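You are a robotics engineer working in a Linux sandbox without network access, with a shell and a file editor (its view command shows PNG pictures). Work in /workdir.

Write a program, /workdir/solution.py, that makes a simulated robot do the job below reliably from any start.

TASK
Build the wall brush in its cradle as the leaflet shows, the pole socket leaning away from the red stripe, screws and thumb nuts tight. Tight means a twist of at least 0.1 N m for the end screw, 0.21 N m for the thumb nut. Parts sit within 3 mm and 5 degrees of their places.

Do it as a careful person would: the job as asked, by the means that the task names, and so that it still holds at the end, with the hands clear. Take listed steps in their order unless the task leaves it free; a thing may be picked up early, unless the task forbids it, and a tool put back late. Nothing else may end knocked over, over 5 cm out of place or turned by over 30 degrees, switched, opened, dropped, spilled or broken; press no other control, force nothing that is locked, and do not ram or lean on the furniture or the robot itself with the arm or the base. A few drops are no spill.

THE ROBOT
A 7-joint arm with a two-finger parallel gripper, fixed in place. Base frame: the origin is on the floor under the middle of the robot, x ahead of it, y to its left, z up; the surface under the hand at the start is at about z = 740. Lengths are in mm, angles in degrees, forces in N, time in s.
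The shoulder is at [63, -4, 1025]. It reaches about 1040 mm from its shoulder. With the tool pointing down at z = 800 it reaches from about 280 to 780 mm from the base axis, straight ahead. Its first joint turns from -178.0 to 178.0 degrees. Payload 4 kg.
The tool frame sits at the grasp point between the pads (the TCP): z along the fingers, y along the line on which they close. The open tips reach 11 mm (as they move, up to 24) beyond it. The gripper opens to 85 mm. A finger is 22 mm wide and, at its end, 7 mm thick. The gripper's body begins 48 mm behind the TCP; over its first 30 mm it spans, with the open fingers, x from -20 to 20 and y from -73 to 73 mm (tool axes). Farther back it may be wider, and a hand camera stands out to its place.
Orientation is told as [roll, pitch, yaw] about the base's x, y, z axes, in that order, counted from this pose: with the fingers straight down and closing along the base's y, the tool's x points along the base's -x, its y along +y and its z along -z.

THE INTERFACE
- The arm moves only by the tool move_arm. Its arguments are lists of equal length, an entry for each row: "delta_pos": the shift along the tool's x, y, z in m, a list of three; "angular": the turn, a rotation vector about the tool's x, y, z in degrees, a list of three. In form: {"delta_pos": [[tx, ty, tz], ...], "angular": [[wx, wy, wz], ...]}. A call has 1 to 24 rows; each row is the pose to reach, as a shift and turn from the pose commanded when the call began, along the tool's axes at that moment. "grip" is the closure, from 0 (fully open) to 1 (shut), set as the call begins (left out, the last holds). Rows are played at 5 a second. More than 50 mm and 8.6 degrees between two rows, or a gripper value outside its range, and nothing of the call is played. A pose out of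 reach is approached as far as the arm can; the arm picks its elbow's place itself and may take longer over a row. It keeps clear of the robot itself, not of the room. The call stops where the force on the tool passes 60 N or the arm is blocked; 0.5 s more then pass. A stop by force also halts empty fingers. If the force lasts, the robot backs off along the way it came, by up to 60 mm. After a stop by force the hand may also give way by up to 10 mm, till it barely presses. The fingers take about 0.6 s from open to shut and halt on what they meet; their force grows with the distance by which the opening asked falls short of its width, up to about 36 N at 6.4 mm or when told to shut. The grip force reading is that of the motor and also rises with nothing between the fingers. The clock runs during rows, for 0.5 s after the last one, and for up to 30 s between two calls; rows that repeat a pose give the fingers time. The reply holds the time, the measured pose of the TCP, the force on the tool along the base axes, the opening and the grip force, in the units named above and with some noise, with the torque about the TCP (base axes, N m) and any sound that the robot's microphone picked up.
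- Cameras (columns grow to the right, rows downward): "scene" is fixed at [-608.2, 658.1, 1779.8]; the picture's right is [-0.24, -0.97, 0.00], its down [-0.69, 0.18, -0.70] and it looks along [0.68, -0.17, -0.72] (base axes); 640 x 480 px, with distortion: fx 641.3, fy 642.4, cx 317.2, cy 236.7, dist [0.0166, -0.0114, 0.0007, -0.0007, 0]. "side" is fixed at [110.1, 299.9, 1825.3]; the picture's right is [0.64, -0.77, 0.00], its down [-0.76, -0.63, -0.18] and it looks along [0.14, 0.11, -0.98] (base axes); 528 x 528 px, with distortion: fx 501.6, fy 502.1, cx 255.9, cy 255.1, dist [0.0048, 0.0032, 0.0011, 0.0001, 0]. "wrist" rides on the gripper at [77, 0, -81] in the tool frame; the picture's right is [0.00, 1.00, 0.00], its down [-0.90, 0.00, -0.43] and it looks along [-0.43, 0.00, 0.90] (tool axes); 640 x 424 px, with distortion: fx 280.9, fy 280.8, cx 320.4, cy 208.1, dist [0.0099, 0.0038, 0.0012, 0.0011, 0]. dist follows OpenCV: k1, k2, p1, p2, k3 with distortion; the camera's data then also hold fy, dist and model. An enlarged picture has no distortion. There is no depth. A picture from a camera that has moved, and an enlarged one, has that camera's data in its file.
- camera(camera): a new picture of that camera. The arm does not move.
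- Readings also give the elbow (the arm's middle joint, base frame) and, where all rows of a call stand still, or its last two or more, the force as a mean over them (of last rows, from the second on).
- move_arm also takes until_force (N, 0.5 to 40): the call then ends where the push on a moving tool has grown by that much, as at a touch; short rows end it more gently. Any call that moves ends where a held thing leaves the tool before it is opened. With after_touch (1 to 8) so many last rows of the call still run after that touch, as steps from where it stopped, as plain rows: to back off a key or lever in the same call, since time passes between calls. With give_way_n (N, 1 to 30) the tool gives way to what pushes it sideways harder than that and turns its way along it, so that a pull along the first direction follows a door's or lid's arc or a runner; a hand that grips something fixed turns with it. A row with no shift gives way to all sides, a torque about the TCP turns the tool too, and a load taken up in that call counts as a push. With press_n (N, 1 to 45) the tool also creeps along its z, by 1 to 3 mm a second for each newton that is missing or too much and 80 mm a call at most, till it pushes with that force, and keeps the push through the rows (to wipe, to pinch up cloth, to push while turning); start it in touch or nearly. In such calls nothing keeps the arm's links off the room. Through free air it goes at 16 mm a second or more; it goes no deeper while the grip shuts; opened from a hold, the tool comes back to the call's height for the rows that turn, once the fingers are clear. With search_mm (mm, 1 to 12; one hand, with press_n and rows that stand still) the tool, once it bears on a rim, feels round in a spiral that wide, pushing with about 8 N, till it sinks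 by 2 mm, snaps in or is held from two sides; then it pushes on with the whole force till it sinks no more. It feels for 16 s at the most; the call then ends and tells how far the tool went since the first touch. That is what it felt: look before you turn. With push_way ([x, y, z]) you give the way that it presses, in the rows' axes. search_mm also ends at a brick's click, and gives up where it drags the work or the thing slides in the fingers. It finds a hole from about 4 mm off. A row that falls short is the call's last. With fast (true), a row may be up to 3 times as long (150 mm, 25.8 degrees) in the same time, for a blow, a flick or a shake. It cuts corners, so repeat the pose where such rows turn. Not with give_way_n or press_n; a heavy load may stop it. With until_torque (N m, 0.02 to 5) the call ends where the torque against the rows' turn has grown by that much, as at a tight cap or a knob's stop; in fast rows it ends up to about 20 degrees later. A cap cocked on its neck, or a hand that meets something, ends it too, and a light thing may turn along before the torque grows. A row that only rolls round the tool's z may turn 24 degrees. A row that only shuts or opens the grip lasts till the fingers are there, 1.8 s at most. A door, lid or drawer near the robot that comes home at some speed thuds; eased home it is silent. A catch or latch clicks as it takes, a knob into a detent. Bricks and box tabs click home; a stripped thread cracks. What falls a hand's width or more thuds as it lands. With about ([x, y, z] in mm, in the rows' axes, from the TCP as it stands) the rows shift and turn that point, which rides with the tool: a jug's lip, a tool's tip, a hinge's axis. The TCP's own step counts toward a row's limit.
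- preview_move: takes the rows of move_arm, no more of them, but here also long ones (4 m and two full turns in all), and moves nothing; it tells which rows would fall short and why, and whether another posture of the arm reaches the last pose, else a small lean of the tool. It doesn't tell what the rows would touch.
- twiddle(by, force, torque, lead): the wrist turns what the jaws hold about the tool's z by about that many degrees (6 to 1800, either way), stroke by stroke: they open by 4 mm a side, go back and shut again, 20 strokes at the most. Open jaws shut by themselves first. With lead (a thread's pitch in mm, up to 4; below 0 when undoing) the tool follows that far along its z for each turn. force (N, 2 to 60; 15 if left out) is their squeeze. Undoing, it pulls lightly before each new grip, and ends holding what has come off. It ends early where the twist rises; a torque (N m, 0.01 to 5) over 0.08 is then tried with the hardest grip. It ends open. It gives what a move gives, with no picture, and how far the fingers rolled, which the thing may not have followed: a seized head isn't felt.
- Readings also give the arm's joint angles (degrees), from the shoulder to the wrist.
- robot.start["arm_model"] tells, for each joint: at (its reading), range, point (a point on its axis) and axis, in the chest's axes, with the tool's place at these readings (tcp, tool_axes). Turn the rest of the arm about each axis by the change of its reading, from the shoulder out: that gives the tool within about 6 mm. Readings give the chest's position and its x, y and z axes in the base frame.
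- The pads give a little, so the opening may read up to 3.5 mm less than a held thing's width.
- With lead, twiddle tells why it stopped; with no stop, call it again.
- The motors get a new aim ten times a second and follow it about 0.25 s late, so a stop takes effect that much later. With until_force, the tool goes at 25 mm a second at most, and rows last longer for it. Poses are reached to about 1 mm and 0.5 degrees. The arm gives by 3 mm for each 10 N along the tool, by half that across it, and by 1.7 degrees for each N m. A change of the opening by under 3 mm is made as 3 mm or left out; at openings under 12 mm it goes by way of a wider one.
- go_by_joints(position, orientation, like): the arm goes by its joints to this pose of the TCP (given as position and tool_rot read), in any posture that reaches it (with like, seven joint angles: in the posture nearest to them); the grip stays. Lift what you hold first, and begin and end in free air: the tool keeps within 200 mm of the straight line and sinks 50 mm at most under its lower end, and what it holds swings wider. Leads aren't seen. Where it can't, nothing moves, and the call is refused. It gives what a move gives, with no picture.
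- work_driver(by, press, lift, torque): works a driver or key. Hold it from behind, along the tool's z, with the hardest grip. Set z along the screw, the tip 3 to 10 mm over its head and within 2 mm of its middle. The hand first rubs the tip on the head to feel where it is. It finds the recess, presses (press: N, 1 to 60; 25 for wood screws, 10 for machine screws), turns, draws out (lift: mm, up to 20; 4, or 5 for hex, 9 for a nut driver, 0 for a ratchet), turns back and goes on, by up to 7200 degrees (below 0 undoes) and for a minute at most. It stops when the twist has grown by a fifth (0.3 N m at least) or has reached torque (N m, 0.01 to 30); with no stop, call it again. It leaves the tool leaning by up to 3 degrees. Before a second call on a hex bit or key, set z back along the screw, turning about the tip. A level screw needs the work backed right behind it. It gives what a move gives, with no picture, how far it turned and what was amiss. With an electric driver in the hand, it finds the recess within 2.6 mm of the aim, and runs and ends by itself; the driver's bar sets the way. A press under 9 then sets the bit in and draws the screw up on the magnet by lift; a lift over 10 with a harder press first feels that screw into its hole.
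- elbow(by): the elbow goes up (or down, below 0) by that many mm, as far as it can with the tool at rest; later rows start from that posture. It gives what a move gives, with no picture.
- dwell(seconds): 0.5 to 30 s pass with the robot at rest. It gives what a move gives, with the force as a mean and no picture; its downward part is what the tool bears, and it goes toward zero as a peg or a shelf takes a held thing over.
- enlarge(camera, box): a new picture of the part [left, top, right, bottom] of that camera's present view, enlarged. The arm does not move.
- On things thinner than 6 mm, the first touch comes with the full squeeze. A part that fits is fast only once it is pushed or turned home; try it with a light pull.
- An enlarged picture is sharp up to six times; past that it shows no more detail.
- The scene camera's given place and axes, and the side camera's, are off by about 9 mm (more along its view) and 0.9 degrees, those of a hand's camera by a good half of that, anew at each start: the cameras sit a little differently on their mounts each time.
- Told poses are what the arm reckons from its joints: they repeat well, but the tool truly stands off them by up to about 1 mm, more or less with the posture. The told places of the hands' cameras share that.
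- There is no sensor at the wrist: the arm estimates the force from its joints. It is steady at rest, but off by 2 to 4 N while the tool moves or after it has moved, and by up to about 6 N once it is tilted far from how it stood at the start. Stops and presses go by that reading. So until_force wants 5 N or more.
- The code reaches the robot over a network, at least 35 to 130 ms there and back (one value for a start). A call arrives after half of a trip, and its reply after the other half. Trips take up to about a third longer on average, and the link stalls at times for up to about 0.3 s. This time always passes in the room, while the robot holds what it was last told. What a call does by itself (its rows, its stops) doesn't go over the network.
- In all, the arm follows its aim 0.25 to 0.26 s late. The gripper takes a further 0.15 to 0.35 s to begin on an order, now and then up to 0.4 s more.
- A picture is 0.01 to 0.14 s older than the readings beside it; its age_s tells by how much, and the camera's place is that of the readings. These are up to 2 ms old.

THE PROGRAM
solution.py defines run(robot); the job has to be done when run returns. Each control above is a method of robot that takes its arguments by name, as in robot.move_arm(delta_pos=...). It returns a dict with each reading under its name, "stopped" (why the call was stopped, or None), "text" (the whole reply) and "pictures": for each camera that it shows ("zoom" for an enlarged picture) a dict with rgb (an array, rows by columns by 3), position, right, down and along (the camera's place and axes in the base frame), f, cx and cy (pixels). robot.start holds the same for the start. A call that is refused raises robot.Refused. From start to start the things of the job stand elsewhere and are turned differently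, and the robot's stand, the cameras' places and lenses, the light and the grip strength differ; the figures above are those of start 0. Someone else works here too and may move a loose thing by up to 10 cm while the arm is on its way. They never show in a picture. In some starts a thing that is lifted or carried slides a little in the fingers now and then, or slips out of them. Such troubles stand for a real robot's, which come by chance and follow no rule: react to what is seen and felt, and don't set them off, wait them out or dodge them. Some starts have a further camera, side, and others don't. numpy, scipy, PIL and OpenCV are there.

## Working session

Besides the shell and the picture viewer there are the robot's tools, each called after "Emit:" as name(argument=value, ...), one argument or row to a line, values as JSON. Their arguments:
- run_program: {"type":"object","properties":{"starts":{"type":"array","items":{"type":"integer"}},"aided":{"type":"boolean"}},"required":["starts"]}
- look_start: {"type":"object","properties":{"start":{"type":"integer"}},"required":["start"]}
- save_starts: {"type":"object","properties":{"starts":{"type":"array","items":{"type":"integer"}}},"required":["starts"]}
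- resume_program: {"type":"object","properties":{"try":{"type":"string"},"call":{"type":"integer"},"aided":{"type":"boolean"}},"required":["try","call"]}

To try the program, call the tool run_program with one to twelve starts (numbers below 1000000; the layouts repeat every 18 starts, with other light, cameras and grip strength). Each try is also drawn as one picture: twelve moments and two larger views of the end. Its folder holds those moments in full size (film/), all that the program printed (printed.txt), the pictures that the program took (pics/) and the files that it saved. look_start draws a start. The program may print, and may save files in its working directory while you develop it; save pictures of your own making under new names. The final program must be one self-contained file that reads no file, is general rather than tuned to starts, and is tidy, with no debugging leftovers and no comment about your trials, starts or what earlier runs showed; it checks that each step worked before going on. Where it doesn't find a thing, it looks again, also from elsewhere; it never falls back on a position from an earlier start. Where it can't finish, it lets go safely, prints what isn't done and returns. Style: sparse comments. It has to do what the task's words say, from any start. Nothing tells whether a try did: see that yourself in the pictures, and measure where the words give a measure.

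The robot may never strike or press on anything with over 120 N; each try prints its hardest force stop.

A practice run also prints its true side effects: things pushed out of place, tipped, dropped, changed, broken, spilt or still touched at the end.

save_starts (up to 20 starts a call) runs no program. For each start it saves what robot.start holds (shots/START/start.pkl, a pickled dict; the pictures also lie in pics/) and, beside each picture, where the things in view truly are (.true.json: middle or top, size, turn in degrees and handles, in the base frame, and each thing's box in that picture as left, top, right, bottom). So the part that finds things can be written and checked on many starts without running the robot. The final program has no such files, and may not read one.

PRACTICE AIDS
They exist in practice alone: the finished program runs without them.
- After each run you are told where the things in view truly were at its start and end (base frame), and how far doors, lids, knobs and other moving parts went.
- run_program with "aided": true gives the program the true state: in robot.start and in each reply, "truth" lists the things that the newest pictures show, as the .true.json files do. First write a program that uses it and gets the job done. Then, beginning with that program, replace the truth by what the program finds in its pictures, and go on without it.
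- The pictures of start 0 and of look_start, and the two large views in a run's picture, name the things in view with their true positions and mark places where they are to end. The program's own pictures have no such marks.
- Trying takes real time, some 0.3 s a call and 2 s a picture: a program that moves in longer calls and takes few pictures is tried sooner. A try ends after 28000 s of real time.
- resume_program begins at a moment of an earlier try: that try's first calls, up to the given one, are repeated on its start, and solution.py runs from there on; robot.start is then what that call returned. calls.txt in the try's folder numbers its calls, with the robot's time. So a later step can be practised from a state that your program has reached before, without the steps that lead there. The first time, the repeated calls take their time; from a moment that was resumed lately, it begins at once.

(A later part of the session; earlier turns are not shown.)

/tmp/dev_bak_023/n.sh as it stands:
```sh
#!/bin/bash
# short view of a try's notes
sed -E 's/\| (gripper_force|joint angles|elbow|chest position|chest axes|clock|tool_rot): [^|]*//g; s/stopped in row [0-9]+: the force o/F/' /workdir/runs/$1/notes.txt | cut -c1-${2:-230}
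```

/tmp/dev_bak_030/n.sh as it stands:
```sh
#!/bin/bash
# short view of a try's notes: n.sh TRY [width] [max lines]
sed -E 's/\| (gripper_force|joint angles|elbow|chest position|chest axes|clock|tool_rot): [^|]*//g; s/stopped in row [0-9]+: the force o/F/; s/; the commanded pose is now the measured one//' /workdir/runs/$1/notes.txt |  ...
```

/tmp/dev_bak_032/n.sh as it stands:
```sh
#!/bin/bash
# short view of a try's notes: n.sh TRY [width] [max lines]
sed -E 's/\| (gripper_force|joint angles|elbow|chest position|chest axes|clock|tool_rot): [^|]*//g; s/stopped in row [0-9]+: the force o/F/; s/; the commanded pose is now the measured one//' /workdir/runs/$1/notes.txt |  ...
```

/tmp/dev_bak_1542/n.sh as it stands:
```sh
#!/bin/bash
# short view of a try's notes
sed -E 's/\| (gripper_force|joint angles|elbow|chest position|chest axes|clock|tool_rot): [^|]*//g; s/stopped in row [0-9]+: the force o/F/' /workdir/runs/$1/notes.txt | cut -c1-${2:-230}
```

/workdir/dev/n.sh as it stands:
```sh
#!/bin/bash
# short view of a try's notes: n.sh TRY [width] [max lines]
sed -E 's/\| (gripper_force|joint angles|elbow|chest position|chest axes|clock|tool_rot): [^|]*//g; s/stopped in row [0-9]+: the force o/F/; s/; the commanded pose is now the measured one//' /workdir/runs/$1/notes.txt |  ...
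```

Emit:
run_program(
  starts=[73,74,75,76,77,78,79,80,81,84,87,89],
  aided=true,
)

```text
start 73: the program ran to its end; ended at 885 s after 500 calls; force stops 0; side effects: none; picture: runs/033_start73/film.png
truly, at the start (base frame, mm): brush frame middle [284.0, 291.0, 758.0], turned -50.0 degrees; vinyl bristle block middle [32.0, 610.0, 764.0], turned 39.0 degrees; concrete bristle block middle [124.0, 563.0, 764.0], turned 98.0 degrees; grout bristle block middle [190.0, 618.0, 764.0], turned -47.0 degrees; concrete bristle block middle [291.0, 627.0, 764.0], turned -8.0 degrees; vinyl bristle block middle [180.0, 494.0, 764.0], turned 112.0 degrees; brush back middle [476.0, 505.0, 758.0], turned -50.0 degrees; pole socket middle [693.0, 365.0, 788.0], turned -84.0 degrees; end screw middle [310.0, 396.0, 744.0], turned 17.0 degrees; thumb nut middle [489.0, 127.0, 749.0], turned 70.0 degrees; end screw middle [393.0, 315.0, 744.0], turned -27.0 degrees; thumb nut middle [612.0, 267.0, 749.0], turned -104.0 degrees; frame rest middle [284.0, 291.0, 746.0], turned -50.0 degrees; screw block middle [552.0, 198.0, 749.0], turned -45.0 degrees; cross screwdriver middle [591.0, 46.0, 841.0], turned 26.0 degrees; tool block middle [592.0, 47.0, 775.0], turned 26.0 degrees
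truly, at the end (base frame, mm): brush frame middle [399.0, 400.0, 786.0], turned -45.0 degrees; vinyl bristle block middle [467.0, 333.0, 778.0], turned -45.0 degrees; concrete bristle block middle [433.0, 366.0, 778.0], turned -45.0 degrees; grout bristle block middle [399.0, 400.0, 778.0], turned -45.0 degrees; concrete bristle block middle [365.0, 435.0, 778.0], turned -45.0 degrees; vinyl bristle block middle [332.0, 468.0, 778.0], turned -45.0 degrees; brush back middle [400.0, 401.0, 810.0], turned -45.0 degrees; pole socket middle [410.0, 412.0, 855.0], turned -45.0 degrees; end screw middle [303.0, 496.0, 803.0], turned 23.0 degrees; thumb nut middle [438.0, 363.0, 831.0], turned 122.0 degrees; end screw middle [495.0, 304.0, 803.0], turned -104.0 degrees; thumb nut middle [362.0, 439.0, 831.0], turned 176.0 degrees; frame rest middle [284.0, 290.0, 746.0], turned -50.0 degrees; screw block middle [552.0, 198.0, 749.0], turned -45.0 degrees; leaflet middle [544.0, 667.0, 873.0], turned -43.0 degrees; cross screwdriver middle [591.0, 46.0, 841.0], turned 26.0 degrees
the frame: it slipped from the fingers
the back: it slipped from the fingers
the screw at -136 mm: it slipped from the fingers
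the screw at -136 mm: the screw does not stand in its hole
the screw at 136 mm: it slipped from the fingers
The brush is built.

start 74: the program ran to its end; ended at 899 s after 502 calls; force stops 0; side effects: none; picture: runs/033_start74/film.png
truly, at the start (base frame, mm): brush frame middle [375.0, 327.0, 758.0], turned -46.0 degrees; vinyl bristle block middle [187.0, 451.0, 764.0], turned 76.0 degrees; concrete bristle block middle [219.0, 528.0, 764.0], turned 63.0 degrees; grout bristle block middle [180.0, 625.0, 764.0], turned -88.0 degrees; concrete bristle block middle [304.0, 591.0, 764.0], turned 63.0 degrees; vinyl bristle block middle [384.0, 652.0, 764.0], turned 101.0 degrees; brush back middle [541.0, 507.0, 758.0], turned -42.0 degrees; pole socket middle [785.0, 342.0, 788.0], turned 68.0 degrees; end screw middle [654.0, 501.0, 744.0], turned 77.0 degrees; thumb nut middle [344.0, 253.0, 749.0], turned -137.0 degrees; end screw middle [487.0, 148.0, 744.0], turned 41.0 degrees; thumb nut middle [540.0, 194.0, 749.0], turned 126.0 degrees; frame rest middle [375.0, 327.0, 746.0], turned -46.0 degrees
truly, at the end (base frame, mm): brush frame middle [470.0, 401.0, 786.0], turned -45.0 degrees; vinyl bristle block middle [538.0, 333.0, 778.0], turned -45.0 degrees; concrete bristle block middle [504.0, 367.0, 778.0], turned -45.0 degrees; grout bristle block middle [470.0, 401.0, 778.0], turned 135.0 degrees; concrete bristle block middle [437.0, 434.0, 778.0], turned -45.0 degrees; vinyl bristle block middle [402.0, 469.0, 778.0], turned -45.0 degrees; brush back middle [471.0, 400.0, 810.0], turned -45.0 degrees; pole socket middle [482.0, 411.0, 855.0], turned -45.0 degrees; end screw middle [374.0, 497.0, 803.0],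 turned -33.0 degrees; thumb nut middle [646.0, 541.0, 754.0], turned 151.0 degrees; end screw middle [566.0, 305.0, 803.0], turned 159.0 degrees; thumb nut middle [433.0, 438.0, 831.0], turned 46.0 degrees; leaflet middle [640.0, 701.0, 873.0], turned -46.0 degrees; frame rest middle [375.0, 327.0, 746.0], turned -46.0 degrees; screw block middle [622.0, 198.0, 749.0], turned -45.0 degrees
the screw at -136 mm: it slipped from the fingers
the screw at 136 mm: it slipped from the fingers
the socket: it slipped from the fingers
the socket: it slipped from the fingers
the thumb nut at -54 mm: it slipped from the fingers
the thumb nut at 54 mm: the fallen thumb nut cannot be reached
the thumb nut at 54 mm: the fallen thumb nut cannot be reached
the thumb nut at 54 mm: the fallen thumb nut cannot be reached
the thumb nut at 54 mm: the fallen thumb nut cannot be reached
the thumb nut at 54 mm: the fallen thumb nut cannot be reached
the thumb nut at 54 mm: the fallen thumb nut cannot be reached
Not done: the thumb nut at 54 mm

start 75: the program ran to its end; ended at 1325 s after 679 calls; force stops 0; side effects: none; picture: runs/033_start75/film.png
truly, at the start (base frame, mm): brush frame middle [399.0, 253.0, 758.0], turned -42.0 degrees; vinyl bristle block middle [309.0, 567.0, 764.0], turned -18.0 degrees; concrete bristle block middle [183.0, 538.0, 764.0], turned 14.0 degrees; grout bristle block middle [180.0, 687.0, 764.0], turned 157.0 degrees; concrete bristle block middle [315.0, 660.0, 764.0], turned 100.0 degrees; vinyl bristle block middle [270.0, 465.0, 764.0], turned -119.0 degrees; brush back middle [532.0, 466.0, 758.0], turned -46.0 degrees; pole socket middle [844.0, 345.0, 788.0], turned 44.0 degrees; end screw middle [435.0, 306.0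, 744.0], turned -121.0 degrees; thumb nut middle [589.0, 133.0, 749.0], turned 78.0 degrees; end screw middle [712.0, 223.0, 744.0], turned 124.0 degrees; thumb nut middle [699.0, 312.0, 749.0], turned 125.0 degrees; frame rest middle [399.0, 253.0, 746.0], turned -42.0 degrees; screw block middle [622.0, 198.0, 749.0], turned -45.0 degrees; cross screwdriver middle [707.0, 74.0, 841.0], turned 55.0 degrees; tool block middle [708.0, 75.0, 775.0], turned 55.0 degrees
truly, at the end (base frame, mm): brush frame middle [471.0, 399.0, 786.0], turned 135.0 degrees; vinyl bristle block middle [539.0, 331.0, 778.0], turned -45.0 degrees; concrete bristle block middle [505.0, 365.0, 778.0], turned -45.0 degrees; grout bristle block middle [471.0, 399.0, 778.0], turned 135.0 degrees; concrete bristle block middle [437.0, 433.0, 778.0], turned -45.0 degrees; vinyl bristle block middle [402.0, 466.0, 778.0], turned 135.0 degrees; brush back middle [213.0, 523.0, 762.0], turned -171.0 degrees; pole socket middle [844.0, 345.0, 788.0], turned 44.0 degrees; end screw middle [364.0, 401.0, 744.0], turned 151.0 degrees; thumb nut middle [589.0, 133.0, 749.0], turned 78.0 degrees; end screw middle [347.0, 544.0, 754.0], turned 37.0 degrees; frame rest middle [399.0, 253.0, 746.0], turned -42.0 degrees; leaflet middle [686.0, 649.0, 873.0], turned -51.0 degrees
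the frame: it slipped from the fingers
the back: it slipped from the fingers
the screw at -136 mm: it slipped from the fingers
the screw at -136 mm: the screw cannot be reached
the screw at 136 mm: the screw cannot be reached
the screw at 136 mm: the screw cannot be reached
the screw at 136 mm: the screw cannot be reached
the screw at 136 mm: the screw cannot be reached
the screw at 136 mm: the screw cannot be reached
the screw at 136 mm: the screw is not seen in the fingers
Not done: the screw at 136 mm

start 76: the program ran to its end; ended at 797 s after 445 calls; force stops 0; side effects: none; picture: runs/033_start76/film.png
truly, at the start (base frame, mm): brush frame middle [420.0, 307.0, 758.0], turned -33.0 degrees; vinyl bristle block middle [173.0, 561.0, 764.0], turned 37.0 degrees; concrete bristle block middle [63.0, 616.0, 764.0], turned -72.0 degrees; grout bristle block middle [265.0, 451.0, 764.0], turned 41.0 degrees; concrete bristle block middle [298.0, 724.0, 764.0], turned 109.0 degrees; vinyl bristle block middle [388.0, 639.0, 764.0], turned -22.0 degrees; brush back middle [601.0, 421.0, 758.0], turned -63.0 degrees; pole socket middle [828.0, 336.0, 788.0], turned -122.0 degrees; end screw middle [495.0, 120.0, 744.0], turned -157.0 degrees; thumb nut middle [324.0, 274.0, 749.0], turned 148.0 degrees; end screw middle [756.0, 207.0, 744.0], turned -82.0 degrees; thumb nut middle [403.0, 185.0, 749.0], turned -76.0 degrees; cross screwdriver middle [658.0, 27.0, 841.0], turned 65.0 degrees; tool block middle [658.0, 28.0, 775.0], turned 65.0 degrees; screw block middle [622.0, 198.0, 749.0], turned -45.0 degrees
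truly, at the end (base frame, mm): brush frame middle [470.0, 400.0, 786.0], turned -45.0 degrees; vinyl bristle block middle [537.0, 333.0, 778.0], turned -45.0 degrees; concrete bristle block middle [504.0, 366.0, 778.0], turned -45.0 degrees; grout bristle block middle [469.0, 400.0, 778.0], turned -45.0 degrees; concrete bristle block middle [435.0, 434.0, 778.0], turned -45.0 degrees; vinyl bristle block middle [402.0, 468.0, 778.0], turned 135.0 degrees; brush back middle [469.0, 401.0, 810.0], turned 135.0 degrees; pole socket middle [480.0, 413.0, 855.0], turned -45.0 degrees; end screw middle [374.0, 496.0, 803.0], turned 165.0 degrees; thumb nut middle [507.0, 363.0, 831.0], turned -178.0 degrees; end screw middle [566.0, 304.0, 803.0], turned 109.0 degrees; thumb nut middle [431.0, 439.0, 831.0], turned -156.0 degrees; frame rest middle [378.0, 308.0, 746.0], turned -45.0 degrees; screw block middle [622.0, 198.0, 749.0], turned -45.0 degrees; leaflet middle [706.0, 627.0, 873.0], turned -55.0 degrees; cross screwdriver middle [658.0, 27.0, 841.0], turned 65.0 degrees
the white block at -96 mm: it slipped from the fingers
the black block at -48 mm: it slipped from the fingers
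the back: it slipped from the fingers
the thumb nut at -54 mm: it slipped from the fingers
The brush is built.

start 77: the program ran to its end; ended at 664 s after 343 calls; force stops 0; side effects: none; picture: runs/033_start77/film.png
truly, at the start (base frame, mm): brush frame middle [325.0, 412.0, 757.0], turned 122.0 degrees; vinyl bristle block middle [68.0, 643.0, 764.0], turned 150.0 degrees; concrete bristle block middle [157.0, 553.0, 764.0], turned 117.0 degrees; grout bristle block middle [336.0, 664.0, 764.0], turned 52.0 degrees; concrete bristle block middle [524.0, 666.0, 764.0], turned 165.0 degrees; vinyl bristle block middle [246.0, 704.0, 764.0], turned -99.0 degrees; brush back middle [519.0, 573.0, 758.0], turned 135.0 degrees; pole socket middle [772.0, 427.0, 788.0], turned 179.0 degrees; end screw middle [521.0, 253.0, 744.0], turned -3.0 degrees; thumb nut middle [542.0, 173.0, 749.0], turned 71.0 degrees; end screw middle [436.0, 259.0, 744.0], turned 28.0 degrees; thumb nut middle [574.0, 228.0, 749.0], turned -37.0 degrees; frame rest middle [354.0, 387.0, 746.0], turned -32.0 degrees
truly, at the end (base frame, mm): brush frame middle [471.0, 470.0, 786.0], turned -45.0 degrees; vinyl bristle block middle [68.0, 643.0, 764.0], turned 150.0 degrees; concrete bristle block middle [438.0, 504.0, 778.0], turned -45.0 degrees; grout bristle block middle [471.0, 470.0, 778.0], turned -46.0 degrees; concrete bristle block middle [278.0, 553.0, 761.0], turned -140.0 degrees; vinyl bristle block middle [404.0, 538.0, 778.0], turned -45.0 degrees; brush back middle [519.0, 573.0, 758.0], turned 135.0 degrees; pole socket middle [772.0, 427.0, 788.0], turned 179.0 degrees; end screw middle [521.0, 253.0, 744.0], turned -3.0 degrees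; thumb nut middle [542.0, 173.0, 749.0], turned 71.0 degrees; end screw middle [437.0, 259.0, 744.0], turned -32.0 degrees; thumb nut middle [574.0, 228.0, 749.0], turned -37.0 degrees; cross screwdriver middle [675.0, 146.0, 841.0], turned 67.0 degrees; tool block middle [675.0, 147.0, 775.0], turned 67.0 degrees
the white block at -96 mm: it slipped from the fingers
the white block at -96 mm: the fingers met something at the fallen white block
the white block at -96 mm: the fingers met something at the fallen white block
the white block at -96 mm: go_by_joints was refused: it found no way there; nothing moved
recovering: go_by_joints was refused: it found no way there; nothing moved
recovering: go_by_joints was refused: it found no way there; nothing moved
recovering: go_by_joints was refused: it found no way there; nothing moved
recovering: go_by_joints was refused: it found no way there; nothing moved
the black block at -48 mm: it slipped from the fingers
the black block at -48 mm: the fallen black block cannot be reached
Not done: the black block at 48 mm

start 78: the program ran to its end; ended at 682 s after 321 calls; force stops 0; side effects: none; picture: runs/033_start78/film.png
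truly, at the start (base frame, mm): brush frame middle [272.0, 343.0, 758.0], turned -45.0 degrees; vinyl bristle block middle [171.0, 549.0, 764.0], turned 115.0 degrees; concrete bristle block middle [272.0, 441.0, 764.0], turned 146.0 degrees; grout bristle block middle [112.0, 804.0, 764.0], turned -151.0 degrees; concrete bristle block middle [-52.0, 635.0, 764.0], turned 164.0 degrees; vinyl bristle block middle [88.0, 526.0, 764.0], turned -91.0 degrees; brush back middle [471.0, 514.0, 758.0], turned -59.0 degrees; pole socket middle [631.0, 326.0, 788.0], turned 9.0 degrees; end screw middle [518.0, 77.0, 744.0], turned -66.0 degrees; thumb nut middle [194.0, 330.0, 749.0], turned 115.0 degrees; end screw middle [485.0, 135.0, 744.0], turned 67.0 degrees; thumb nut middle [440.0, 237.0, 749.0], turned -118.0 degrees; frame rest middle [272.0, 343.0, 746.0], turned -45.0 degrees
truly, at the end (base frame, mm): brush frame middle [364.0, 436.0, 786.0], turned 135.0 degrees; vinyl bristle block middle [363.0, 450.0, 812.0], turned -81.0 degrees; concrete bristle block middle [135.0, 549.0, 764.0], turned 0.0 degrees; grout bristle block middle [112.0, 804.0, 764.0], turned -151.0 degrees; concrete bristle block middle [242.0, 480.0, 766.0], turned 17.0 degrees; vinyl bristle block middle [297.0, 504.0, 778.0], turned 135.0 degrees; brush back middle [471.0, 514.0, 758.0], turned -59.0 degrees; pole socket middle [631.0, 326.0, 788.0], turned 9.0 degrees; end screw middle [518.0, 77.0, 744.0], turned -66.0 degrees; thumb nut middle [194.0, 330.0, 749.0], turned 115.0 degrees; end screw middle [485.0, 135.0, 744.0], turned 67.0 degrees; thumb nut middle [440.0, 237.0, 749.0], turned -118.0 degrees; frame rest middle [272.0, 343.0, 746.0], turned -45.0 degrees;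 leaflet middle [597.0, 660.0, 873.0], turned -45.0 degrees
the white block at -96 mm: it slipped from the fingers
the white block at -96 mm: the white block cannot be reached
the white block at -96 mm: the white block cannot be reached
the white block at -96 mm: the fingers did not close on the white block
the black block at -48 mm: the fallen black block cannot be reached
the black block at -48 mm: the fallen black block cannot be reached
the black block at -48 mm: the black block cannot be reached
the black block at -48 mm: it slipped from the fingers
the black block at -48 mm: the fallen black block cannot be reached
the black block at -48 mm: the black block is not seen in the fingers
Not done: the black block at -48 mm

start 79: the program ran to its end; ended at 1381 s after 760 calls; force stops 0; side effects: none; picture: runs/033_start79/film.png
truly, at the start (base frame, mm): brush frame middle [327.0, 211.0, 752.0], turned 134.0 degrees; vinyl bristle block middle [222.0, 550.0, 764.0], turned 137.0 degrees; concrete bristle block middle [330.0, 533.0, 764.0], turned -129.0 degrees; grout bristle block middle [369.0, 653.0, 764.0], turned -56.0 degrees; concrete bristle block middle [118.0, 496.0, 764.0], turned -84.0 degrees; vinyl bristle block middle [301.0, 607.0, 764.0], turned 26.0 degrees; brush back middle [520.0, 438.0, 758.0], turned 118.0 degrees; pole socket middle [787.0, 172.0, 788.0], turned -125.0 degrees; end screw middle [704.0, 327.0, 744.0], turned 161.0 degrees; thumb nut middle [478.0, 72.0, 749.0], turned 48.0 degrees; end screw middle [545.0, 49.0, 744.0], turned -127.0 degrees; thumb nut middle [677.0, 227.0, 749.0], turned 58.0 degrees; frame rest middle [378.0, 237.0, 746.0], turned -45.0 degrees; screw block middle [622.0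, 127.0, 749.0], turned -45.0 degrees; cross screwdriver middle [708.0, 11.0, 841.0], turned 66.0 degrees; leaflet middle [686.0, 592.0, 873.0], turned -58.0 degrees
truly, at the end (base frame, mm): brush frame middle [471.0, 329.0, 786.0], turned -45.0 degrees; vinyl bristle block middle [538.0, 260.0, 778.0], turned -46.0 degrees; concrete bristle block middle [437.0, 363.0, 778.0], turned 135.0 degrees; grout bristle block middle [471.0, 329.0, 778.0], turned 135.0 degrees; concrete bristle block middle [504.0, 295.0, 778.0], turned 134.0 degrees; vinyl bristle block middle [403.0, 397.0, 778.0], turned -45.0 degrees; brush back middle [470.0, 329.0, 810.0], turned -46.0 degrees; pole socket middle [638.0, 295.0, 785.0], turned -57.0 degrees; end screw middle [375.0, 425.0, 803.0], turned -110.0 degrees; thumb nut middle [478.0, 72.0, 749.0], turned 48.0 degrees; end screw middle [566.0, 232.0, 803.0], turned 149.0 degrees; thumb nut middle [679.0, 227.0, 749.0], turned 52.0 degrees; screw block middle [622.0, 127.0, 749.0], turned -45.0 degrees; cross screwdriver middle [708.0, 11.0, 841.0], turned 66.0 degrees; frame rest middle [378.0, 237.0, 746.0], turned -45.0 degrees; tool block middle [708.0, 12.0, 775.0], turned 66.0 degrees
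the screw at -136 mm: it slipped from the fingers
the screw at 136 mm: it slipped from the fingers
the socket: it slipped from the fingers
the socket: the socket could not be taken
the socket: the socket could not be taken
the socket: the socket could not be taken
the socket: the socket could not be taken
the socket: the socket could not be taken
Not done: the socket

start 80: the program ran to its end; ended at 906 s after 458 calls; force stops 0; side effects: none; picture: runs/033_start80/film.png
truly, at the start (base frame, mm): brush frame middle [259.0, 294.0, 754.0], turned -45.0 degrees; vinyl bristle block middle [288.0, 668.0, 764.0], turned -117.0 degrees; concrete bristle block middle [125.0, 539.0, 764.0], turned 174.0 degrees; grout bristle block middle [175.0, 478.0, 764.0], turned -11.0 degrees; concrete bristle block middle [212.0, 715.0, 764.0], turned 171.0 degrees; vinyl bristle block middle [24.0, 632.0, 764.0], turned 99.0 degrees; brush back middle [435.0, 526.0, 758.0], turned -47.0 degrees; pole socket middle [595.0, 306.0, 788.0], turned 126.0 degrees; end screw middle [440.0, 606.0, 744.0], turned -103.0 degrees; thumb nut middle [489.0, 165.0, 749.0], turned -14.0 degrees; end screw middle [491.0, 39.0, 744.0], turned -167.0 degrees; thumb nut middle [289.0, 412.0, 749.0], turned 137.0 degrees; frame rest middle [272.0, 343.0, 746.0], turned -45.0 degrees
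truly, at the end (base frame, mm): brush frame middle [365.0, 435.0, 786.0], turned -45.0 degrees; vinyl bristle block middle [297.0, 503.0, 778.0], turned -45.0 degrees; concrete bristle block middle [278.0, 445.0, 761.0], turned 91.0 degrees; grout bristle block middle [365.0, 435.0, 778.0], turned -46.0 degrees; concrete bristle block middle [331.0, 469.0, 778.0], turned 135.0 degrees; vinyl bristle block middle [24.0, 632.0, 764.0], turned 99.0 degrees; brush back middle [435.0, 526.0, 758.0], turned -47.0 degrees; pole socket middle [595.0, 306.0, 788.0], turned 126.0 degrees; end screw middle [440.0, 606.0, 744.0], turned -103.0 degrees; thumb nut middle [489.0, 165.0, 749.0], turned -14.0 degrees; end screw middle [491.0, 39.0, 744.0], turned -167.0 degrees; thumb nut middle [289.0, 411.0, 749.0], turned 138.0 degrees; frame rest middle [272.0, 343.0, 746.0], turned -45.0 degrees; screw block middle [516.0, 233.0, 749.0], turned -45.0 degrees
the white block at -96 mm: it slipped from the fingers
the black block at -48 mm: it slipped from the fingers
the black block at -48 mm: the black block cannot be reached
the black block at -48 mm: the fallen black block cannot be reached
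the black block at -48 mm: the black block cannot be reached
the black block at 48 mm: the fallen black block cannot be reached
the black block at 48 mm: the fallen black block cannot be reached
the black block at 48 mm: the fallen black block cannot be reached
the black block at 48 mm: the fallen black block cannot be reached
the black block at 48 mm: the fallen black block cannot be reached
the black block at 48 mm: the fallen black block cannot be reached
Not done: the black block at 48 mm

start 81: the program ran to its end; ended at 728 s after 384 calls; force stops 0; side effects: none; picture: runs/033_start81/film.png
truly, at the start (base frame, mm): brush frame middle [368.0, 371.0, 756.0], turned 0.0 degrees; vinyl bristle block middle [219.0, 463.0, 764.0], turned 104.0 degrees; concrete bristle block middle [150.0, 504.0, 764.0], turned 57.0 degrees; grout bristle block middle [169.0, 761.0, 764.0], turned 159.0 degrees; concrete bristle block middle [289.0, 747.0, 764.0], turned -43.0 degrees; vinyl bristle block middle [134.0, 620.0, 764.0], turned 35.0 degrees; brush back middle [450.0, 591.0, 758.0], turned 130.0 degrees; pole socket middle [779.0, 317.0, 788.0], turned 14.0 degrees; end screw middle [665.0, 285.0, 744.0], turned -116.0 degrees; thumb nut middle [511.0, 181.0, 749.0], turned 108.0 degrees; end screw middle [537.0, 147.0, 744.0], turned 34.0 degrees; thumb nut middle [483.0, 255.0, 749.0], turned 131.0 degrees; screw block middle [587.0, 233.0, 749.0], turned -45.0 degrees; frame rest middle [343.0, 343.0, 746.0], turned -45.0 degrees; cross screwdriver middle [706.0, 104.0, 841.0], turned 33.0 degrees; tool block middle [708.0, 104.0, 775.0], turned 33.0 degrees
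truly, at the end (base frame, mm): brush frame middle [436.0, 435.0, 786.0], turned 135.0 degrees; vinyl bristle block middle [368.0, 503.0, 778.0], turned -45.0 degrees; concrete bristle block middle [402.0, 469.0, 778.0], turned 135.0 degrees; grout bristle block middle [436.0, 436.0, 778.0], turned 135.0 degrees; concrete bristle block middle [470.0, 402.0, 778.0], turned -45.0 degrees; vinyl bristle block middle [503.0, 368.0, 778.0], turned -45.0 degrees; brush back middle [435.0, 436.0, 810.0], turned -45.0 degrees; pole socket middle [779.0, 317.0, 788.0], turned 14.0 degrees; end screw middle [340.0, 531.0, 803.0], turned -84.0 degrees; thumb nut middle [511.0, 181.0, 749.0], turned 108.0 degrees; end screw middle [537.0, 147.0, 744.0], turned 34.0 degrees; thumb nut middle [483.0, 255.0, 749.0], turned 131.0 degrees; cross screwdriver middle [706.0, 104.0, 841.0], turned 33.0 degrees; tool block middle [708.0, 104.0, 775.0], turned 33.0 degrees; screw block middle [587.0, 233.0, 749.0], turned -45.0 degrees
the screw at -136 mm: the screw cannot be reached
the screw at -136 mm: the fingers did not close on the screw
recovering: there is no place to look from
the screw at -136 mm: it slipped from the fingers
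the screw at 136 mm: there is no place to look from
the screw at 136 mm: there is no place to look from
Not done: the screw at 136 mm

start 84: the program ran to its end; ended at 1029 s after 551 calls; force stops 0; side effects: none; picture: runs/033_start84/film.png
truly, at the start (base frame, mm): brush frame middle [361.0, 242.0, 758.0], turned 122.0 degrees; vinyl bristle block middle [277.0, 605.0, 764.0], turned 21.0 degrees; concrete bristle block middle [54.0, 535.0, 764.0], turned 150.0 degrees; grout bristle block middle [230.0, 671.0, 764.0], turned -153.0 degrees; concrete bristle block middle [198.0, 390.0, 764.0], turned 131.0 degrees; vinyl bristle block middle [443.0, 589.0, 764.0], turned -105.0 degrees; brush back middle [457.0, 456.0, 758.0], turned -45.0 degrees; pole socket middle [750.0, 385.0, 788.0], turned 36.0 degrees; end screw middle [700.0, 240.0, 744.0], turned 98.0 degrees; thumb nut middle [536.0, 60.0, 749.0], turned 80.0 degrees; end screw middle [761.0, 61.0, 744.0], turned 100.0 degrees; thumb nut middle [630.0, 259.0, 749.0], turned -12.0 degrees; frame rest middle [398.0, 221.0, 746.0], turned -41.0 degrees; screw block middle [587.0, 163.0, 749.0], turned -45.0 degrees
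truly, at the end (base frame, mm): brush frame middle [435.0, 365.0, 786.0], turned 135.0 degrees; vinyl bristle block middle [503.0, 297.0, 778.0], turned -45.0 degrees; concrete bristle block middle [469.0, 331.0, 778.0], turned 135.0 degrees; grout bristle block middle [435.0, 365.0, 778.0], turned 135.0 degrees; concrete bristle block middle [402.0, 399.0, 778.0], turned -45.0 degrees; vinyl bristle block middle [367.0, 434.0, 778.0], turned -45.0 degrees; brush back middle [355.0, 327.0, 758.0], turned 135.0 degrees; pole socket middle [450.0, 379.0, 850.0], turned -45.0 degrees; end screw middle [339.0, 461.0, 803.0], turned -99.0 degrees; thumb nut middle [474.0, 328.0, 818.0], turned 6.0 degrees; end screw middle [536.0, 272.0, 805.0], turned -178.0 degrees; thumb nut middle [400.0, 404.0, 818.0], turned -31.0 degrees; frame rest middle [390.0, 212.0, 746.0], turned -40.0 degrees; screw block middle [587.0, 163.0, 749.0], turned -45.0 degrees; leaflet middle [603.0, 662.0, 873.0], turned -40.0 degrees; cross screwdriver middle [663.0, 17.0, 841.0], turned 75.0 degrees
the frame: it slipped from the fingers
the frame: it slipped from the fingers
the back: it slipped from the fingers
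the back: the back cannot be reached
the back: the back is not seen in the fingers
recovering: the back is not seen in the fingers
recovering: the back is not seen in the fingers
recovering: the back is not seen in the fingers
recovering: the back is not seen in the fingers
the back: the back did not go home
the screw at -136 mm: it slipped from the fingers
the screw at 136 mm: it slipped from the fingers
The brush is built.

start 87: the program ran to its end; ended at 549 s after 274 calls; force stops 0; side effects: none; picture: runs/033_start87/film.png
truly, at the start (base frame, mm): brush frame middle [363.0, 334.0, 758.0], turned -41.0 degrees; vinyl bristle block middle [422.0, 704.0, 764.0], turned -21.0 degrees; concrete bristle block middle [355.0, 550.0, 764.0], turned -49.0 degrees; grout bristle block middle [211.0, 526.0, 764.0], turned -175.0 degrees; concrete bristle block middle [233.0, 701.0, 764.0], turned 63.0 degrees; vinyl bristle block middle [337.0, 649.0, 764.0], turned 151.0 degrees; brush back middle [565.0, 530.0, 758.0], turned -36.0 degrees; pole socket middle [700.0, 329.0, 788.0], turned -112.0 degrees; end screw middle [474.0, 503.0, 744.0], turned 164.0 degrees; thumb nut middle [587.0, 379.0, 749.0], turned 58.0 degrees; end screw middle [822.0, 214.0, 744.0], turned -33.0 degrees; thumb nut middle [560.0, 113.0, 749.0], turned 145.0 degrees; cross screwdriver middle [701.0, 134.0, 841.0], turned 47.0 degrees; screw block middle [622.0, 198.0, 749.0], turned -45.0 degrees; tool block middle [702.0, 135.0, 775.0], turned 47.0 degrees; frame rest middle [378.0, 308.0, 746.0], turned -45.0 degrees
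truly, at the end (base frame, mm): brush frame middle [471.0, 400.0, 786.0], turned -45.0 degrees; vinyl bristle block middle [422.0, 704.0, 764.0], turned -21.0 degrees; concrete bristle block middle [102.0, 570.0, 756.0], turned -120.0 degrees; grout bristle block middle [471.0, 399.0, 778.0], turned 134.0 degrees; concrete bristle block middle [437.0, 433.0, 778.0], turned -45.0 degrees; vinyl bristle block middle [404.0, 468.0, 778.0], turned -45.0 degrees; brush back middle [565.0, 530.0, 758.0], turned -36.0 degrees; pole socket middle [700.0, 329.0, 788.0], turned -112.0 degrees; end screw middle [474.0, 503.0, 744.0], turned 164.0 degrees; thumb nut middle [587.0, 379.0, 749.0], turned 58.0 degrees; end screw middle [822.0, 214.0, 744.0], turned -33.0 degrees; thumb nut middle [560.0, 113.0, 749.0], turned 145.0 degrees
the white block at -96 mm: it slipped from the fingers
the black block at -48 mm: it slipped from the fingers
the black block at 48 mm: the black block cannot be reached
Not done: the black block at 48 mm

start 89: the program ran to its end; ended at 870 s after 465 calls; force stops 0; side effects: none; picture: runs/033_start89/film.png
truly, at the start (base frame, mm): brush frame middle [319.0, 313.0, 758.0], turned 83.0 degrees; vinyl bristle block middle [389.0, 504.0, 764.0], turned 14.0 degrees; concrete bristle block middle [292.0, 554.0, 764.0], turned 68.0 degrees; grout bristle block middle [585.0, 607.0, 764.0], turned -78.0 degrees; concrete bristle block middle [463.0, 668.0, 764.0], turned -104.0 degrees; vinyl bristle block middle [500.0, 481.0, 764.0], turned -46.0 degrees; brush back middle [590.0, 382.0, 758.0], turned -95.0 degrees; pole socket middle [594.0, -43.0, 788.0], turned 123.0 degrees; end screw middle [299.0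, -82.0, 744.0], turned 160.0 degrees; thumb nut middle [606.0, -177.0, 749.0], turned 130.0 degrees; end screw middle [378.0, -237.0, 744.0], turned -130.0 degrees; thumb nut middle [339.0, 16.0, 749.0], turned -8.0 degrees; cross screwdriver middle [427.0, -151.0, 841.0], turned 3.0 degrees; screw block middle [430.0, -50.0, 749.0], turned -90.0 degrees; tool block middle [428.0, -151.0, 775.0], turned 3.0 degrees; leaflet middle [792.0, 242.0, 873.0], turned -90.0 degrees
truly, at the end (base frame, mm): brush frame middle [465.0, 201.0, 786.0], turned 90.0 degrees; vinyl bristle block middle [464.0, 105.0, 778.0], turned -90.0 degrees; concrete bristle block middle [465.0, 249.0, 778.0], turned -90.0 degrees; grout bristle block middle [465.0, 201.0, 778.0], turned -90.0 degrees; concrete bristle block middle [465.0, 153.0, 778.0], turned 90.0 degrees; vinyl bristle block middle [466.0, 297.0, 778.0], turned -90.0 degrees; brush back middle [464.0, 202.0, 810.0], turned 90.0 degrees; pole socket middle [480.0, 202.0, 855.0], turned -90.0 degrees; end screw middle [465.0, 65.0, 803.0], turned -88.0 degrees; thumb nut middle [606.0, -177.0, 749.0], turned 130.0 degrees; end screw middle [465.0, 337.0, 803.0], turned 119.0 degrees; thumb nut middle [358.0, 298.0, 748.0], turned 21.0 degrees; frame rest middle [330.0, 231.0, 746.0], turned -90.0 degrees; screw block middle [430.0, -50.0, 749.0], turned -90.0 degrees; cross screwdriver middle [427.0, -151.0, 841.0], turned 3.0 degrees; leaflet middle [792.0, 242.0, 873.0], turned -90.0 degrees
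the screw at -136 mm: it slipped from the fingers
the screw at 136 mm: it slipped from the fingers
the socket: it slipped from the fingers
the thumb nut at -54 mm: it slipped from the fingers
the thumb nut at -54 mm: the fallen thumb nut cannot be reached
the thumb nut at -54 mm: the fallen thumb nut cannot be reached
the thumb nut at -54 mm: the fallen thumb nut cannot be reached
the thumb nut at -54 mm: the fallen thumb nut cannot be reached
the thumb nut at -54 mm: the fallen thumb nut cannot be reached
Not done: the thumb nut at -54 mm
```

```bash
cd /workdir; dev/n.sh 033_start81 190 2000 | grep -E 'chart screw|TROUBLE|recognise|perched|DROP|sight screw|plan screw|pick screw' | head -40; echo; grep -h 'chart screw \[' runs/033_*/notes.txt | awk '$1<50' | cut -c1-150; echo; grep -h 'chart screw \[' runs/032_*/notes.txt | awk '$1<50' | cut -c1-150
```

```text
34 chart screw block [0.91, 0.53, 0.51, 0.26] [true [ 0.8  0.6 -0. ] y0 t0]
34 chart screw [0.35, 0.26, 0.26, 0.21, 0.2] [true [ 0.1  0.8 -1.3] y121 t82] [true [ 155.3 -245.5   -1.3] y35 t82]
64 recognise [(0.96, 0, array([196., 557.])), (0.75, 2, array([194., 560.])), (0.73, 1, array([187., 563.])), (0.72, 3, array([191., 568.]))]
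66 recognise [(1.02, 0, array([195., 557.])), (0.87, 3, array([195., 555.])), (0.68, 1, array([195., 557.])), (0.65, 2, array([193., 562.]))]
234 plan screw None
238 sight screw -0.00 [-29.6 -23.6   0.    0.   -0.  157.2] [true [ 185.4 -222.5   -1.3] y-122 t82]
241 recognise [(0.21, 1, array([529., 411.])), (0.2, 0, array([387., 266.])), (0.2, 1, array([504., 435.])), (0.17, 1, array([469., 326.]))]
245 perched [(0.85, 1, array([362., 463., 807.]), 0), (0.52, 1, array([396., 470., 807.]), 0), (0.49, 1, array([365., 471., 752.]), 0), (0.46, 1, array([342., 474., 752.]), 0)] [true [ 303. 
245 plan screw (27, 16, array([ 15. ,  -0. ,  27.1,  31.3,  -0. , 177.3]))
248 sight screw 0.41 [   0.3  -10.5    0.    -0.    -0.  -176. ] [true [ 295.8 -185.5  -68.3] y-76 t82]
250 recognise [(0.18, 1, array([227., 322.])), (-0.21, 0, array([264., 314.])), (-0.25, 0, array([227., 350.])), (-0.39, 0, array([334., 366.]))]
254 perched [(0.57, 1, array([377., 542., 748.]), 0), (0.56, 1, array([376., 542., 752.]), 0), (0.56, 1, array([367., 544., 807.]), 0), (0.48, 1, array([470., 463., 748.]), 0)] [true [ 287.7
254 plan screw None
254 TROUBLE the screw at -136 mm the screw cannot be reached 
257 recognise [(0.25, 0, array([527., 643.])), (0.23, 0, array([304., 435.])), (0.22, 0, array([508., 670.])), (0.22, 0, array([493., 692.]))]
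261 perched [(0.54, 1, array([312., 497., 748.]), 0), (0.54, 1, array([336., 475., 748.]), 0), (0.52, 1, array([326., 510., 807.]), 0), (0.43, 1, array([393., 477., 807.]), 0)] [true [ 353.2
261 plan screw None
266 sight screw 0.00 [ -15.7   -4.8    0.    -0.    -0.  -171. ] [true [ 367.2 -220.4   -9.7] y104 t82]
268 recognise [(0.04, 0, array([298., 427.])), (-0.1, 0, array([264., 393.])), (-0.26, 0, array([352., 349.])), (-0.32, 0, array([302., 399.]))]
272 perched [(0.77, 1, array([294., 418., 752.]), 0), (0.76, 1, array([294., 418., 748.]), 0), (0.46, 1, array([414., 481., 748.]), 0), (0.44, 1, array([407., 466., 807.]), 0)] [true [ 242.7
272 plan screw (16, 16, array([ 15.5,  -0. ,  26.9,  25.1,  -0. , 178.2]))
275 sight screw 0.53 [-0.3  3.2  0.   0.   0.  -9.2] [true [ 245.3 -273.3  -13.3] y-6 t82]
278 pick screw 0.00 27.10 [-1.5 -0.8  0.6] [ 0.1  0.3 -0.1 -0.1  0.1  0.1]
279 TROUBLE the screw at -136 mm the fingers did not close on the screw 
282 recognise [(0.6, 1, array([226., 335.])), (0.44, 1, array([248., 312.])), (0.25, 1, array([181., 382.])), (0.22, 0, array([419., 303.]))]
284 recognise [(-0.32, 0, array([215., 350.]))]
286 recognise [(-0.33, 0, array([241., 323.]))]
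290 perched [(0.41, 1, array([291., 416., 748.]), 0), (0.37, 1, array([268., 393., 748.]), 0), (0.34, 1, array([292., 416., 752.]), 0), (0.34, 1, array([269., 393., 752.]), 0)] [true [ 245.5
292 recognise [(0.28, 0, array([275., 287.])), (0.26, 1, array([279., 274.])), (0.25, 1, array([370., 338.])), (0.24, 1, array([226., 331.]))]
292 TROUBLE recovering there is no place to look from 
293 plan screw (16, 16, array([ 15. ,  -0. ,  27.1,  31.3,  -0. , 177.3]))
296 sight screw 0.89 [ 0.7 -0.   0.  -0.   0.   3.4] [true [ 0.4  0.2 -1.3] y118 t82]
299 pick screw 10.80 34.00 [-0.7 -0.5 -0.2] [-0.4  0.1  0.6 -0.4  0.1  0.2]
305 DROP screw [-50.2  11.6 138.2] 21
305 TROUBLE the screw at -136 mm it slipped from the fingers 
309 recognise [(0.61, 1, array([519., 507.])), (0.54, 1, array([308., 551.])), (0.53, 1, array([293., 536.])), (0.41, 1, array([328., 572.]))]
311 recognise [(0.62, 1, array([520., 508.])), (-0.14, 0, array([513., 511.]))]
311 plan screw (16, 16, array([ 15. ,  -0. ,  27.1,  31.3,  -0. , 177.3]))
315 sight screw 0.85 [0.7 0.1 0.  0.  0.  0.5] [true [ 0.1  0.1 -1.3] y-89 t82]
319 pick screw 10.50 33.90 [-0.3 -1.3 -0.4] [ 0.2 -0.   0.6 -0.1 -0.  -0.2]

34 chart screw [0.35, 0.34, 0.32, 0.3, 0.28] [true [39.9 75.1 -1.3] y14 t82] [true [  9.4 113.7  -1.3] y-162 t82]
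34 chart screw [0.57, 0.43, 0.34, 0.29, 0.26] [true [-0.5 -0.6 -1.3] y174 t82] [true [-0.4  1.2 -1.3] y178 t82]
36 chart screw [0.39, 0.36, 0.36, 0.35, 0.31] [true [ 82.9 -19.3  -1.3] y108 t82] [true [-52.5 102.   -1.3] y112 t82]
37 chart screw [0.35, 0.3, 0.22, 0.2, 0.19] [true [ 0.1  1.9 -1.3] y-169 t82] [true [ 1.3  1.3 -1.3] y-172 t82]
32 chart screw [0.47, 0.33, 0.26, 0.24, 0.22] [true [-1.9  0.2 -1.3] y178 t82] [true [-1.6  0.8 -1.3] y-179 t82]
34 chart screw [0.41, 0.37, 0.32, 0.29] [true [ 1.9 -0.5 -1.3] y111 t82] [true [ 128.6 -157.1   -1.3] y-60 t82]
35 chart screw [0.43, 0.33, 0.3, 0.29, 0.29] [true [-1.2  1.5 -1.3] y-178 t82] [true [ 1.9  0.6 -1.3] y118 t82]
35 chart screw [0.55, 0.34, 0.31, 0.24, 0.2] [true [ 0.1  0.1 -1.3] y118 t82] [true [ 0.6  1.  -1.3] y-114 t82]
34 chart screw [0.35, 0.26, 0.26, 0.21, 0.2] [true [ 0.1  0.8 -1.3] y121 t82] [true [ 155.3 -245.5   -1.3] y35 t82]
34 chart screw [0.38, 0.36, 0.34, 0.32, 0.28] [true [-1.1  0.5 -1.3] y-179 t82] [true [-0.7  1.4 -1.3] y179 t82]
35 chart screw [0.47, 0.35, 0.29, 0.27, 0.26] [true [-0.7 -0.2 -1.4] y112 t82] [true [-0.3  1.4 -1.3] y-127 t82]
42 chart screw [0.49, 0.41, 0.21, 0.19, 0.18] [true [-2.3 -1.3 -1.3] y180 t82] [true [ 1.1 -1.6 -1.3] y-170 t82]

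34 chart screw [0.53, 0.38, 0.22, 0.21, 0.21] [true [ 0.3 -1.2 -1.3] y178 t82] [true [ 1.9 -0.3 -1.3] y178 t82]
34 chart screw [0.47, 0.37, 0.21, 0.2, 0.2] [true [-0.8 -1.1 -1.3] y-177 t82] [true [ 0.8  1.  -1.3] y180 t82]
32 chart screw [0.46, 0.34, 0.2, 0.19, 0.19] [true [ 0.2 -0.8 -1.3] y174 t82] [true [ 0.7 -0.1 -1.3] y177 t82]
37 chart screw [0.54, 0.41, 0.24, 0.22, 0.21] [true [ 1.3  0.1 -1.3] y122 t82] [true [ 1.7  0.4 -1.3] y-110 t82]
36 chart screw [0.36, 0.27, 0.22, 0.22, 0.2] [true [ 0.7 -0.2 -1.4] y117 t82] [true [ 1.1  2.3 -1.4] y179 t82]
34 chart screw [0.41, 0.41, 0.21, 0.2, 0.2] [true [ 1.2  1.3 -1.4] y-116 t82] [true [ 0.4  1.5 -1.4] y-176 t82]
35 chart screw [0.43, 0.29, 0.21, 0.21, 0.2] [true [-0.1  0.  -1.3] y175 t82] [true [ 0.1  1.  -1.3] y-115 t82]
34 chart screw [0.4, 0.35, 0.19, 0.18, 0.16] [true [ 1.4  1.2 -1.3] y-177 t82] [true [ 0.6  1.2 -1.3] y176 t82]
34 chart screw [0.46, 0.38, 0.23, 0.23, 0.22] [true [-0.8  1.8 -1.3] y-179 t82] [true [ 0.4  2.1 -1.3] y-112 t82]
37 chart screw [0.38, 0.38, 0.23, 0.21, 0.2] [true [ 0.9  2.1 -1.3] y178 t82] [true [-0.2  0.9 -1.3] y-118 t82]
38 chart screw [0.34, 0.32, 0.21, 0.18, 0.17] [true [ 1.9 -0.1 -1.4] y-170 t82] [true [ 2.1  0.9 -1.4] y172 t82]
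38 chart screw [0.3, 0.3, 0.22, 0.22, 0.2] [true [ 0.3  0.8 -1.3] y-177 t82] [true [ 1.   2.3 -1.3] y179 t82]
```

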